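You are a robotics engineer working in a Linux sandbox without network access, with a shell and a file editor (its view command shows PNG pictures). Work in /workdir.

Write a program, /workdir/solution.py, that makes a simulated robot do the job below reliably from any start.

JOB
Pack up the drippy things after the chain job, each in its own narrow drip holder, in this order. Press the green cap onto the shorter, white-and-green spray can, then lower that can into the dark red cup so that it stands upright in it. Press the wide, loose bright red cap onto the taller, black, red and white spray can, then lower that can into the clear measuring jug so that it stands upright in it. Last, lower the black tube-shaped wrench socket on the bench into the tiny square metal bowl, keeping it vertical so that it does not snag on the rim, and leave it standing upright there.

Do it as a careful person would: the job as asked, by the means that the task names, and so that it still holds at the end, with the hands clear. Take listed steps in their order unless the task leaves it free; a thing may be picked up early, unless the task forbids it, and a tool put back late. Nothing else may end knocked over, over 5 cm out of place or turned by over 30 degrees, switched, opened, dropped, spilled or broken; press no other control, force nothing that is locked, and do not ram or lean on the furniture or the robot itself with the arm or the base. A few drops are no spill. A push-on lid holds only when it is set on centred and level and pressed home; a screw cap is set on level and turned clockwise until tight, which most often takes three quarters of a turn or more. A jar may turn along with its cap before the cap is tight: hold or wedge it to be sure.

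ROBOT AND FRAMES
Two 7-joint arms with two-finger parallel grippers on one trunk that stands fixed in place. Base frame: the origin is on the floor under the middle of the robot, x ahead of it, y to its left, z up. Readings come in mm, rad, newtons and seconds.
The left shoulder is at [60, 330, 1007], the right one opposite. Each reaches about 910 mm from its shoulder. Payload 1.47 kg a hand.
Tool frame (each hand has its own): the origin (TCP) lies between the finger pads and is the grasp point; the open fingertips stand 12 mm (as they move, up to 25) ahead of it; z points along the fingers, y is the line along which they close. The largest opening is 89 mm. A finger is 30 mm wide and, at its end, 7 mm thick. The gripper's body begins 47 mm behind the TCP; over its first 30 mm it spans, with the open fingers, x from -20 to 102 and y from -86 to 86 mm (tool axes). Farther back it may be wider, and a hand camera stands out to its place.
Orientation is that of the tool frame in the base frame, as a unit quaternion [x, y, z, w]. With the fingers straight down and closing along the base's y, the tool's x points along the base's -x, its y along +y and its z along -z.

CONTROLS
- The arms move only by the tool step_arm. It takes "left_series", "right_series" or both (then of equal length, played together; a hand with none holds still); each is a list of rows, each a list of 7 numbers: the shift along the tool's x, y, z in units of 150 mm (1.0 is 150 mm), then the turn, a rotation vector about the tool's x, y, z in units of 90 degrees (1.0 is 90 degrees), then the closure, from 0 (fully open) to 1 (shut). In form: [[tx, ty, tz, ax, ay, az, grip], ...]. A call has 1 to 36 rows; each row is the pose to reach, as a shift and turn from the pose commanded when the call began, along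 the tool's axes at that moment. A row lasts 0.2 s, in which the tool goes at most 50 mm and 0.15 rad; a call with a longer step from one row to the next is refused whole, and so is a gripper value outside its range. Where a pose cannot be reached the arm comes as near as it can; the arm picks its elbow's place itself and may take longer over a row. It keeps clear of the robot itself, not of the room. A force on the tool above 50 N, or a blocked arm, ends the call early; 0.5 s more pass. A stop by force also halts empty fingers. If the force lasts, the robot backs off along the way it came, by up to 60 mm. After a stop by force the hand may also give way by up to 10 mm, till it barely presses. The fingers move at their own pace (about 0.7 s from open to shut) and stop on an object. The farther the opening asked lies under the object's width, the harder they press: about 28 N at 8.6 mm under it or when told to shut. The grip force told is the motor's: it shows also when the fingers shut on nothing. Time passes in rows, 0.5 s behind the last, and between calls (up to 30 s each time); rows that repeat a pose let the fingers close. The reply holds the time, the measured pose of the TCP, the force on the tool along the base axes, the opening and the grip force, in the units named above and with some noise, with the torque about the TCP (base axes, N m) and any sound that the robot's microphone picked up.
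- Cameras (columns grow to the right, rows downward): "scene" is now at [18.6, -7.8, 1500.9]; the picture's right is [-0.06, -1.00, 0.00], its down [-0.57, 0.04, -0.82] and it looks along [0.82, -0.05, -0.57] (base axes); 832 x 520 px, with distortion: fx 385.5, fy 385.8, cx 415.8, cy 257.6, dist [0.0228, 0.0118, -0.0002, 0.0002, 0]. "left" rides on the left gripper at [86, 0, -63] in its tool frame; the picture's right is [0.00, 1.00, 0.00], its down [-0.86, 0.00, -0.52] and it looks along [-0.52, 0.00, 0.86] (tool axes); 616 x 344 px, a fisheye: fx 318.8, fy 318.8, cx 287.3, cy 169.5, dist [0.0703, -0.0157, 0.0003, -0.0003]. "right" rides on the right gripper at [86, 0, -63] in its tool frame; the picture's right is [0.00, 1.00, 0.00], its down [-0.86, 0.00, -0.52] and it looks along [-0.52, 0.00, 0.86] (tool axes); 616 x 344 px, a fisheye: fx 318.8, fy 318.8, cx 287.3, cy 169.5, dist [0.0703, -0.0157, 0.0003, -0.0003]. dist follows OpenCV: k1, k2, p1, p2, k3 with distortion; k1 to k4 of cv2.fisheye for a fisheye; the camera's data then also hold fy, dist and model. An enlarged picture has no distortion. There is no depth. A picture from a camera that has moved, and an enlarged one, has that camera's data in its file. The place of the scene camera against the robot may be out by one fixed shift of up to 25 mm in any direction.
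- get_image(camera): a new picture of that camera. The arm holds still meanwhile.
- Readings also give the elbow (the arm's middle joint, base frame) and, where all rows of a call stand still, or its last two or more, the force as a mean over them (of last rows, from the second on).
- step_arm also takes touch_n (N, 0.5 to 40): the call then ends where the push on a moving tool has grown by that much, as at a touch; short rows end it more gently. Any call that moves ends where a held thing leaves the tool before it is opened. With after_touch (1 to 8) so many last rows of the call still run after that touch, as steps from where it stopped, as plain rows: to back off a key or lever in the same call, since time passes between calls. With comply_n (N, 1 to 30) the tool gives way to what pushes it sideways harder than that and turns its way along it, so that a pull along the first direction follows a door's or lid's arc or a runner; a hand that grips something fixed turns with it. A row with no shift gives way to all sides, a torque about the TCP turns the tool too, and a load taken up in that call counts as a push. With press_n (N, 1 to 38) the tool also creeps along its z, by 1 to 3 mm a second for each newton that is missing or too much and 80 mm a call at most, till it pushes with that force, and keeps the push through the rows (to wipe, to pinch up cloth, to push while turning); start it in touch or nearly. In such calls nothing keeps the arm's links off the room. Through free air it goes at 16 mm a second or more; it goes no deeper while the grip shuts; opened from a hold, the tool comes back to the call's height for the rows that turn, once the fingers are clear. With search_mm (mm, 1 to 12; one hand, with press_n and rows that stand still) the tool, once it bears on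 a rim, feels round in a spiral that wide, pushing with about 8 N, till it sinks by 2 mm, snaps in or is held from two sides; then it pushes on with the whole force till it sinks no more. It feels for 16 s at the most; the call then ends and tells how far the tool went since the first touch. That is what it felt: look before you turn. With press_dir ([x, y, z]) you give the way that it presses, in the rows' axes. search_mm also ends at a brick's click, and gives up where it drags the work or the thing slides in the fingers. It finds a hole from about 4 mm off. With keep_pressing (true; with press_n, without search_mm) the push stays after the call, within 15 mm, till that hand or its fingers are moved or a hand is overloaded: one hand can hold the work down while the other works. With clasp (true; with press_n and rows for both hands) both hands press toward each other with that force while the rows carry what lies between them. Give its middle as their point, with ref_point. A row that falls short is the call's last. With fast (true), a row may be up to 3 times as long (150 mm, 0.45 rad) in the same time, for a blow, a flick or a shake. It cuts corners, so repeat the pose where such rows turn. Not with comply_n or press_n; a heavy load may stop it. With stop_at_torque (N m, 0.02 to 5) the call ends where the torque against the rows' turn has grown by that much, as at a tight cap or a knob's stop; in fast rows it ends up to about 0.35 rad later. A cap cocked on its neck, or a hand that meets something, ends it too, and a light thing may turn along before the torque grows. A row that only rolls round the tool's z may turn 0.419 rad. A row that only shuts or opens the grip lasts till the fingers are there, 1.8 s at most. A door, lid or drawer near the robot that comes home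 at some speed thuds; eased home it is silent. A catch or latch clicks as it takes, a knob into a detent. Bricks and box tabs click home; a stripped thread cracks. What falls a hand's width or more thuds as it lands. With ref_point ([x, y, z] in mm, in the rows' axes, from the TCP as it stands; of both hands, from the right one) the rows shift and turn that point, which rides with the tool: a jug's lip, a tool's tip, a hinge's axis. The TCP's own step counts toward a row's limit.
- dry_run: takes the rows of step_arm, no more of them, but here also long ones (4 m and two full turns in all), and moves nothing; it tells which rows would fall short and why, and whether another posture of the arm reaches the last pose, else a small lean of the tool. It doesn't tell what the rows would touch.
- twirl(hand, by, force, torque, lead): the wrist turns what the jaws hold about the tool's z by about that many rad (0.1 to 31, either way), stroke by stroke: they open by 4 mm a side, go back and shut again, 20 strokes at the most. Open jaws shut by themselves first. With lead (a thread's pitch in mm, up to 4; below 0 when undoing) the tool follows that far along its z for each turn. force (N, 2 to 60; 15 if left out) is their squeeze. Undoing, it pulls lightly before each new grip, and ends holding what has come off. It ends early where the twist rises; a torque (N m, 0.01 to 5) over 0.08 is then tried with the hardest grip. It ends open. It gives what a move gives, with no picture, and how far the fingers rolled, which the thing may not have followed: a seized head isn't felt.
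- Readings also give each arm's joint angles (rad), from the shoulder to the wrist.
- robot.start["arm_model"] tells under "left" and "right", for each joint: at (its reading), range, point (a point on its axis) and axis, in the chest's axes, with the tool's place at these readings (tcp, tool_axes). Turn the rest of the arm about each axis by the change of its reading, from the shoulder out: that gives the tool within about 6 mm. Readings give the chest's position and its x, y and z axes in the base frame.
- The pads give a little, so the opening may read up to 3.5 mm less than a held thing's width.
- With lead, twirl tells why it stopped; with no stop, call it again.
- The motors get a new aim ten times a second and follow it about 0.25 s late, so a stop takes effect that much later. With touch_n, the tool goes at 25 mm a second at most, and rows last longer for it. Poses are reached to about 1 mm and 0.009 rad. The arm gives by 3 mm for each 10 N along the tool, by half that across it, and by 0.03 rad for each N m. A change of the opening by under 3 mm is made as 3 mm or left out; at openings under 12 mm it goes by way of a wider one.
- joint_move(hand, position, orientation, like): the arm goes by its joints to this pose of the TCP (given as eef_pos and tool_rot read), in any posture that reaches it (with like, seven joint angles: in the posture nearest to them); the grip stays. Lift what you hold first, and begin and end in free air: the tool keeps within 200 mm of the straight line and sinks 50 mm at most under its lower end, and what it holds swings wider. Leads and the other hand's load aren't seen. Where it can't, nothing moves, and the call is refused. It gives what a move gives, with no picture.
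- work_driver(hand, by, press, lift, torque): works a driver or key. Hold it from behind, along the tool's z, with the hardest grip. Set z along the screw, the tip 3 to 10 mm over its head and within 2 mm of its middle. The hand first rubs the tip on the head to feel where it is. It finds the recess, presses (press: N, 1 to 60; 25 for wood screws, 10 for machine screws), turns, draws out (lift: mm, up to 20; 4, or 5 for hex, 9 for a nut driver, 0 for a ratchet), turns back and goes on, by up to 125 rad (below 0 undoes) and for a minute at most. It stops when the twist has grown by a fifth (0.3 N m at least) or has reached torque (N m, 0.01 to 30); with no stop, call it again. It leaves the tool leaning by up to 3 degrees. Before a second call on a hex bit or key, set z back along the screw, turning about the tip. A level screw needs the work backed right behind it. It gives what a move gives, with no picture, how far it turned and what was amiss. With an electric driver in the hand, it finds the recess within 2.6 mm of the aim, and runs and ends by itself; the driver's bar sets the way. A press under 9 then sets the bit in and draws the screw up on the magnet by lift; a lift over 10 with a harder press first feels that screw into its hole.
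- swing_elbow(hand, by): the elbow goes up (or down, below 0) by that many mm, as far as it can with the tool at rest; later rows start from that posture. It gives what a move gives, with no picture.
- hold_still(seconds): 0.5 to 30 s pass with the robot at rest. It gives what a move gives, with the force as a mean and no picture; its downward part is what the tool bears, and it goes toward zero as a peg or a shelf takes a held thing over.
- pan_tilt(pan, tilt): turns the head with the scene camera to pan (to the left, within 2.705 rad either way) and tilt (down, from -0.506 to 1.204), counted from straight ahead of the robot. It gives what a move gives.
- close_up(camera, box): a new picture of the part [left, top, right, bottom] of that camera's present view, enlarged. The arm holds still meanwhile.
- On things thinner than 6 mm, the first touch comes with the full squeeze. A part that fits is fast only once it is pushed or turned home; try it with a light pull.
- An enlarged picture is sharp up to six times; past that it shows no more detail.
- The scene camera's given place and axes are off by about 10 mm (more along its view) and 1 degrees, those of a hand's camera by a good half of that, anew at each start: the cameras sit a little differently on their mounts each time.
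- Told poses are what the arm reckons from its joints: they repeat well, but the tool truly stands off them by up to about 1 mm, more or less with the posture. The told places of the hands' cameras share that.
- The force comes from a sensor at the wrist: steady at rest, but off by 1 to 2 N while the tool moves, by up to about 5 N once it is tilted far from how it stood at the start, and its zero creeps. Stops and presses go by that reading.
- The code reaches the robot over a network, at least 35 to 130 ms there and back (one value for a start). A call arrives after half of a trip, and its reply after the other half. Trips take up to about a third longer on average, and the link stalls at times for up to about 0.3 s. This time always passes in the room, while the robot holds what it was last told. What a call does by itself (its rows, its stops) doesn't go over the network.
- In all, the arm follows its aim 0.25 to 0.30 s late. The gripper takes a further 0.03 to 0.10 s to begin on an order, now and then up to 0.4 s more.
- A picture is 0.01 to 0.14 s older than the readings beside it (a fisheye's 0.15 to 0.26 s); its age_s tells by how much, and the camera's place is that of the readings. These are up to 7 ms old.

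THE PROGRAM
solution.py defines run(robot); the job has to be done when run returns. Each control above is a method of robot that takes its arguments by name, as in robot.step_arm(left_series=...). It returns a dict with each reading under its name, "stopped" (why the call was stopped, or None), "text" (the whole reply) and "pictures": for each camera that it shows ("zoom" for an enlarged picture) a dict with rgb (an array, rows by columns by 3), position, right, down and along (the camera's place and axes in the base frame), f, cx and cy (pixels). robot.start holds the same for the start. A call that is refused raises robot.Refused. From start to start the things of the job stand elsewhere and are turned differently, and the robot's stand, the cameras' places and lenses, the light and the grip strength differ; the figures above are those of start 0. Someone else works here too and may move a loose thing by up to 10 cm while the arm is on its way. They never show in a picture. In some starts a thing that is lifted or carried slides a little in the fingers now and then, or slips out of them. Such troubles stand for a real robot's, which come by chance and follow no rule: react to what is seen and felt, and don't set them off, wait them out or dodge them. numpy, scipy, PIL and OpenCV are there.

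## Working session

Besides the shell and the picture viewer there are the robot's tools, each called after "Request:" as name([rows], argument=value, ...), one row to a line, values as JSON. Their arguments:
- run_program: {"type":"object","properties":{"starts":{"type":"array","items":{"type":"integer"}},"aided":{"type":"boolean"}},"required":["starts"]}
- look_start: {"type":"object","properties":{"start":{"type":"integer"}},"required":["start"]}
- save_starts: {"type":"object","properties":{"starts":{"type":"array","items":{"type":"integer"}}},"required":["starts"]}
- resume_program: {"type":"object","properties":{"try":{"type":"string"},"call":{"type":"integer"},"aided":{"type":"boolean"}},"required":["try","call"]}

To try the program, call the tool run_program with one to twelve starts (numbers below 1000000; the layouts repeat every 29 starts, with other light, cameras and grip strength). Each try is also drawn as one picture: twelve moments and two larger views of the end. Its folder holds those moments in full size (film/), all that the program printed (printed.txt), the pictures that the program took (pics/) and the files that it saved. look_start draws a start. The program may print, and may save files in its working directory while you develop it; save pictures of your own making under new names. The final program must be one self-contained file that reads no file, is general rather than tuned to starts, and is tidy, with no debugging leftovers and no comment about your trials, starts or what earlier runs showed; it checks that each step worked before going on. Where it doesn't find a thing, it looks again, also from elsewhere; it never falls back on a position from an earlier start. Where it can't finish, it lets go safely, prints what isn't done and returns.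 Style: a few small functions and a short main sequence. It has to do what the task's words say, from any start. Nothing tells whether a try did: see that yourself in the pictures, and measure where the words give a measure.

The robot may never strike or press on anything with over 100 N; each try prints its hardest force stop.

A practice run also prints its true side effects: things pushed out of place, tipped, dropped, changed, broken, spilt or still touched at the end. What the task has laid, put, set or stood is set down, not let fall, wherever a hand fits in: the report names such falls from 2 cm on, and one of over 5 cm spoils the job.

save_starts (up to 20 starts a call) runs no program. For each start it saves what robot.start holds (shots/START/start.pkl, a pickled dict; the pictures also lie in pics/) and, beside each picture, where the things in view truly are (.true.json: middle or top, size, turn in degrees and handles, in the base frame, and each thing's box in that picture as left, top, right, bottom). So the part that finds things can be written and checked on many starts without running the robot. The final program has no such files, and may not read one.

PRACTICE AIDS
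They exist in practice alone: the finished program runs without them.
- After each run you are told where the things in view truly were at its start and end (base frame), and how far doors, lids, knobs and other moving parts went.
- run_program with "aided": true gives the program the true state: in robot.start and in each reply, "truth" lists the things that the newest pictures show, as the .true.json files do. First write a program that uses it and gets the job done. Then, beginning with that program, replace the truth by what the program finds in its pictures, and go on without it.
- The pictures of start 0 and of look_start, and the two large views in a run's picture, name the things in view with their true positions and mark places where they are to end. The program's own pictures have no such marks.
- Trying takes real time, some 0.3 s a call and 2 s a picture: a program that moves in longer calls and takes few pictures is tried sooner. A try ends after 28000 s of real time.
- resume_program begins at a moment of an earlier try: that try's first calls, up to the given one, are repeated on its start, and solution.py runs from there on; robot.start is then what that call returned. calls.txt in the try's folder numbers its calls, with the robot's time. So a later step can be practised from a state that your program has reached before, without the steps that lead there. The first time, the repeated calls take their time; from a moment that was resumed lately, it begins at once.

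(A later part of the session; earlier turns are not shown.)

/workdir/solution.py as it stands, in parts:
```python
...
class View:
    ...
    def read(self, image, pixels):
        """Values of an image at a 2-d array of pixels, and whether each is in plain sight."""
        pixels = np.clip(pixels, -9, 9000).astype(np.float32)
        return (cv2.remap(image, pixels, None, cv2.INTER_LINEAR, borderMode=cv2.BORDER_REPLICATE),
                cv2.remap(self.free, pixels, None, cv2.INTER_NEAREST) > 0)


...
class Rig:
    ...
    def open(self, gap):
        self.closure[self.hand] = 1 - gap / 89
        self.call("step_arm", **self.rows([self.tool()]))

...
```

View /workdir/runs/046_start258/film.png

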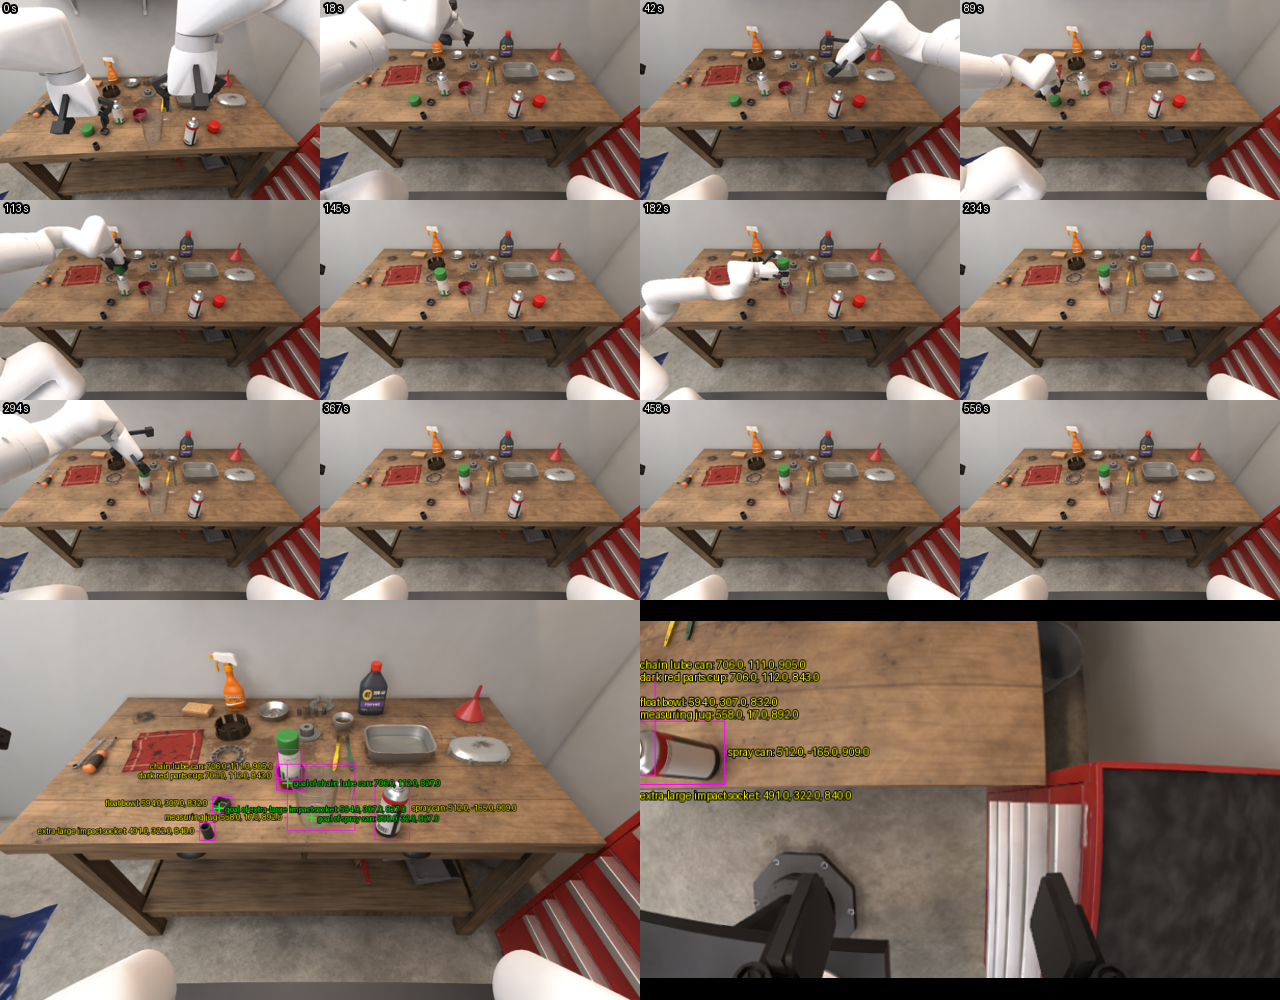

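View /workdir/my/ends.png

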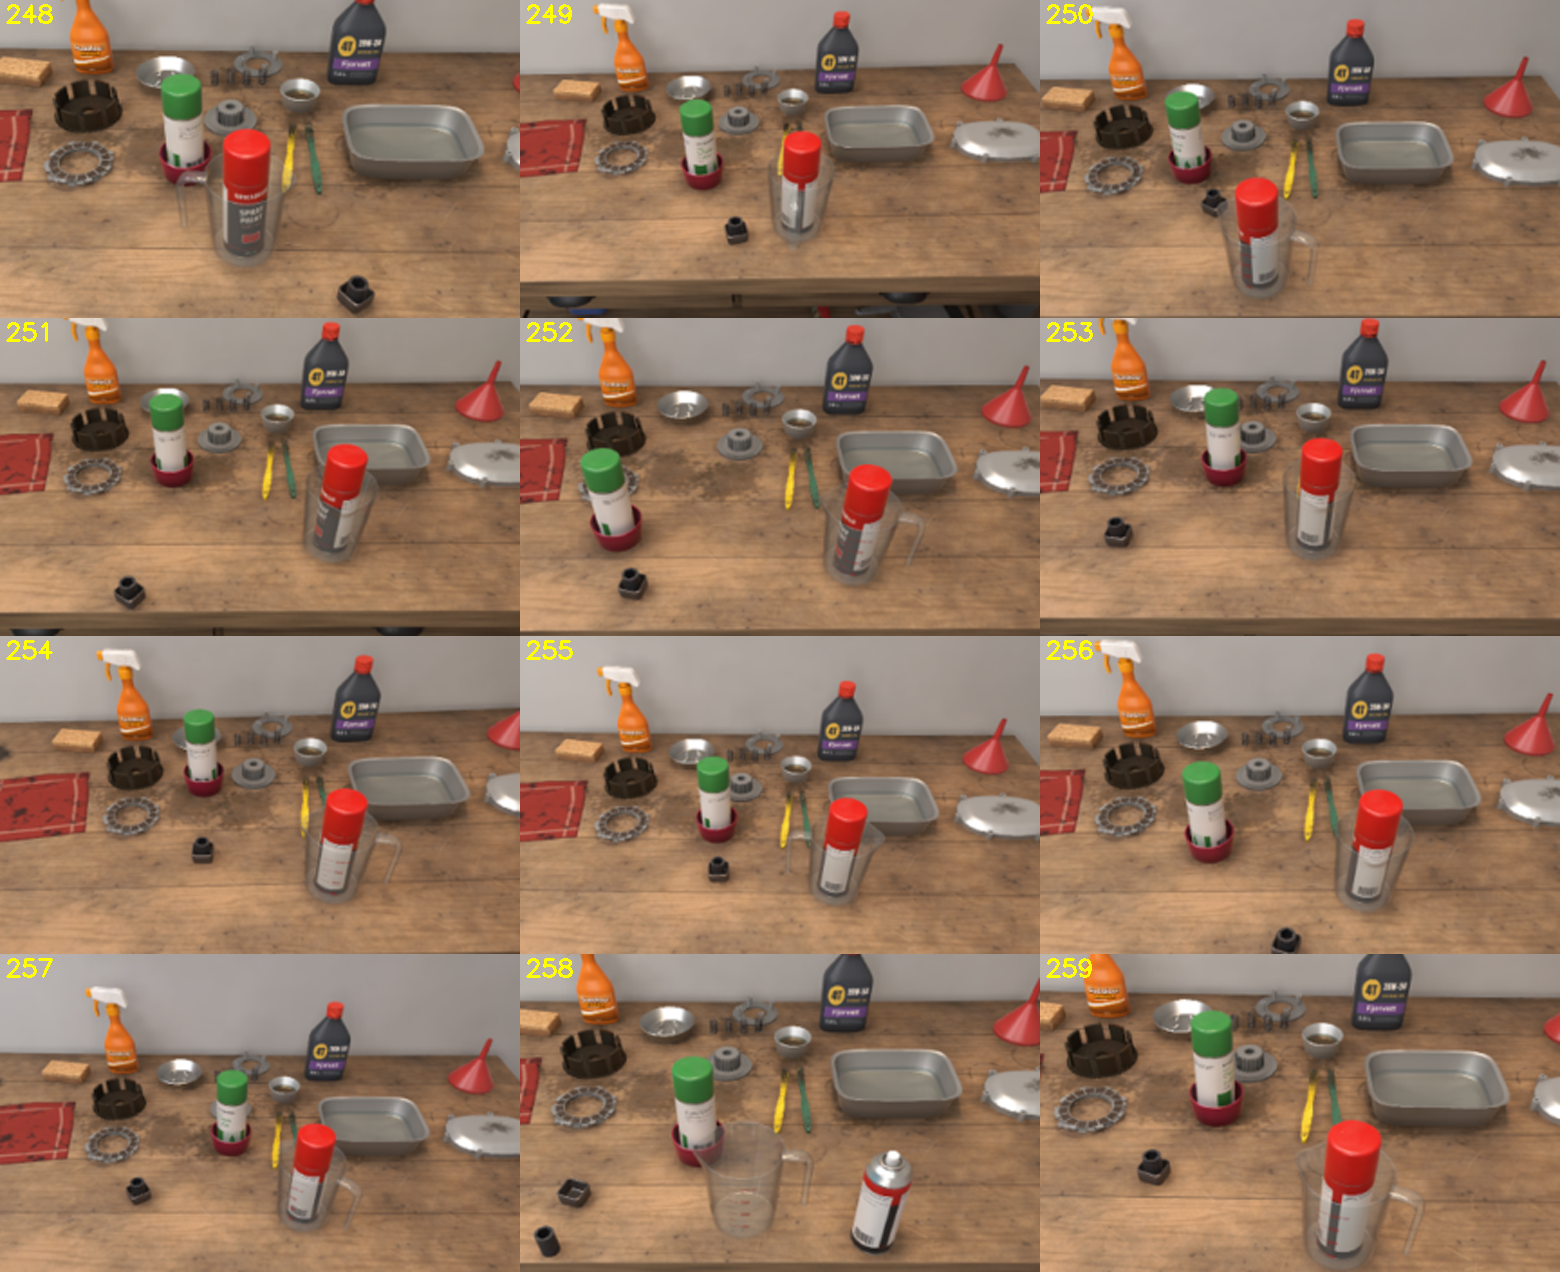

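```bash
cd /workdir && python - <<'E'
import ast,re
s=open('solution.py').read(); t=ast.parse(s)
names=[n.name for n in ast.walk(t) if isinstance(n,(ast.FunctionDef,ast.ClassDef)) and not n.name.startswith('__')]
names+=[x.id for n in t.body if isinstance(n,ast.Assign) for g in n.targets for x in ast.walk(g) if isinstance(x,ast.Name)]
print('unused:',[n for n in names if len(re.findall(rf'\b{n}\b',s))<2])
print('longest line',max(map(len,s.split('\n'))),'| file access or leftovers:',re.findall(r'(?<![.\w])(?<!def )open\(|pickle|truth|imread|imwrite|HARNESS|_note\(',s))
E
grep -n "#" solution.py | grep -v -- "-----" | cut -c1-150; sed -n '/^def slipped_poses/,/^# ---/p' solution.py
```

```text
unused: ['run']
longest line 119 | file access or leftovers: []
16:BENCH = 820.0                      # height of the bench top
17:AREA = (400, 1000, -700, 700)      # x and y range in which things are looked for
90:# In the job's order: what is to stand on what, and how high over that one's foot.
98:    profile: list           # (height, radius, whether an edge shows there), from the foot up
99:    colour: str             # how it stands out from the wood ...
100:    cue: tuple              # ... within this (height, radius)
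101:    grip: float = 0.0       # how high over its foot the fingers end when it is held from above ...
102:    waist: float = 0.0      # ... and when it is held from the side, if its holder is low enough for that
103:    turns: tuple = (0,)     # turns about its axis that look different
106:    parts: tuple = ()       # of a capped can: the can and the cap
669:ABSENT, LIKELY, SURE = 0.02, 0.08, 0.12        # how well an outline fits
866:REACH = (230, 630)                 # from the shoulder to the wrist, a little short of folded and stretched
867:MARGIN = 15                        # kept from everything while travelling
868:CLUTTER = 30                       # height of the flat things that lie about
1199:    rig.open(rig.gap() - (3 if thing.is_cap else 8))        # firm, but the fingers cannot snap shut
def slipped_poses(rig, drops, shifts):
    """Where the held thing gets by sliding down and along the pads and swinging between them.
    A can that was taken lying may swing very far."""
    thing, (_, y, _, tcp) = rig.held, rig.tool()[:3].T
    slips = list(itertools.product(drops, shifts, (-0.14, -0.07, 0, 0.07, 0.14)))
    if thing.name.endswith("can") and not rig.taken_from.upright:
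        slips += [(0, 0, swing) for swing in np.arange(-1.6, 1.6, 0.1)]
    return [swung(pose(shift * np.cross(UP, y) - drop * UP) @ thing.pose, tcp, swing * y)
            for drop, shift, swing in slips]


def measure_hold(rig, views):
    """See how the held thing sits in the fingers. If it has left its place there and is not made out,
    it is reckoned to hang as low as it can, with leeway upward."""
    thing, tool, before = rig.held, rig.tool(), rig.held.foot[2]
    views, (x, y, z, tcp), axis = views_of(rig, thing, views), tool[:3].T, thing.pose[:3, 2]
    turns = [(*np.cross(turn, thing.middle - tcp), *turn) for turn in (0.02 * y, 0.005 * np.cross(y, axis))]
    freedoms = [(*x, 0, 0, 0), (*0.5 * y, 0, 0, 0), (*z, 0, 0, 0), (0, 0, 0, *0.1 * axis), *turns]
    stayed, best = fit(thing, thing.pose, views, freedoms)
    farthest = max(1, min(thing.peak - tcp[2] + 30, mesh(thing)[0][..., 2].min() - BENCH + 4))
    shifts = range(-21, 22, 7) if rig.leeway or (stayed or 1) < LIKELY else [0]
    starts = slipped_poses(rig, np.arange(-rig.leeway, farthest, 6), shifts)
    score, found = best_fits(thing, starts, views, np.vstack([freedoms, 2 * np.array(freedoms[:3])]))[0]
    if score > max(LIKELY, 0.03 + 1.3 * (stayed or 0)):
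        stayed, best = score, found
    if (stayed or 0) > LIKELY:
        thing.pose, rig.leeway = updated(thing.pose, best), 0
    elif (stayed or 0) < -ABSENT:
        thing.pose, rig.leeway = raised(thing.pose, -farthest), rig.leeway + farthest
    if thing.foot[2] < before - 20:
        rig.note_holders()
    rig.in_hand = np.linalg.inv(tool) @ thing.pose


# ---------------------------------------------------------------- planning
```

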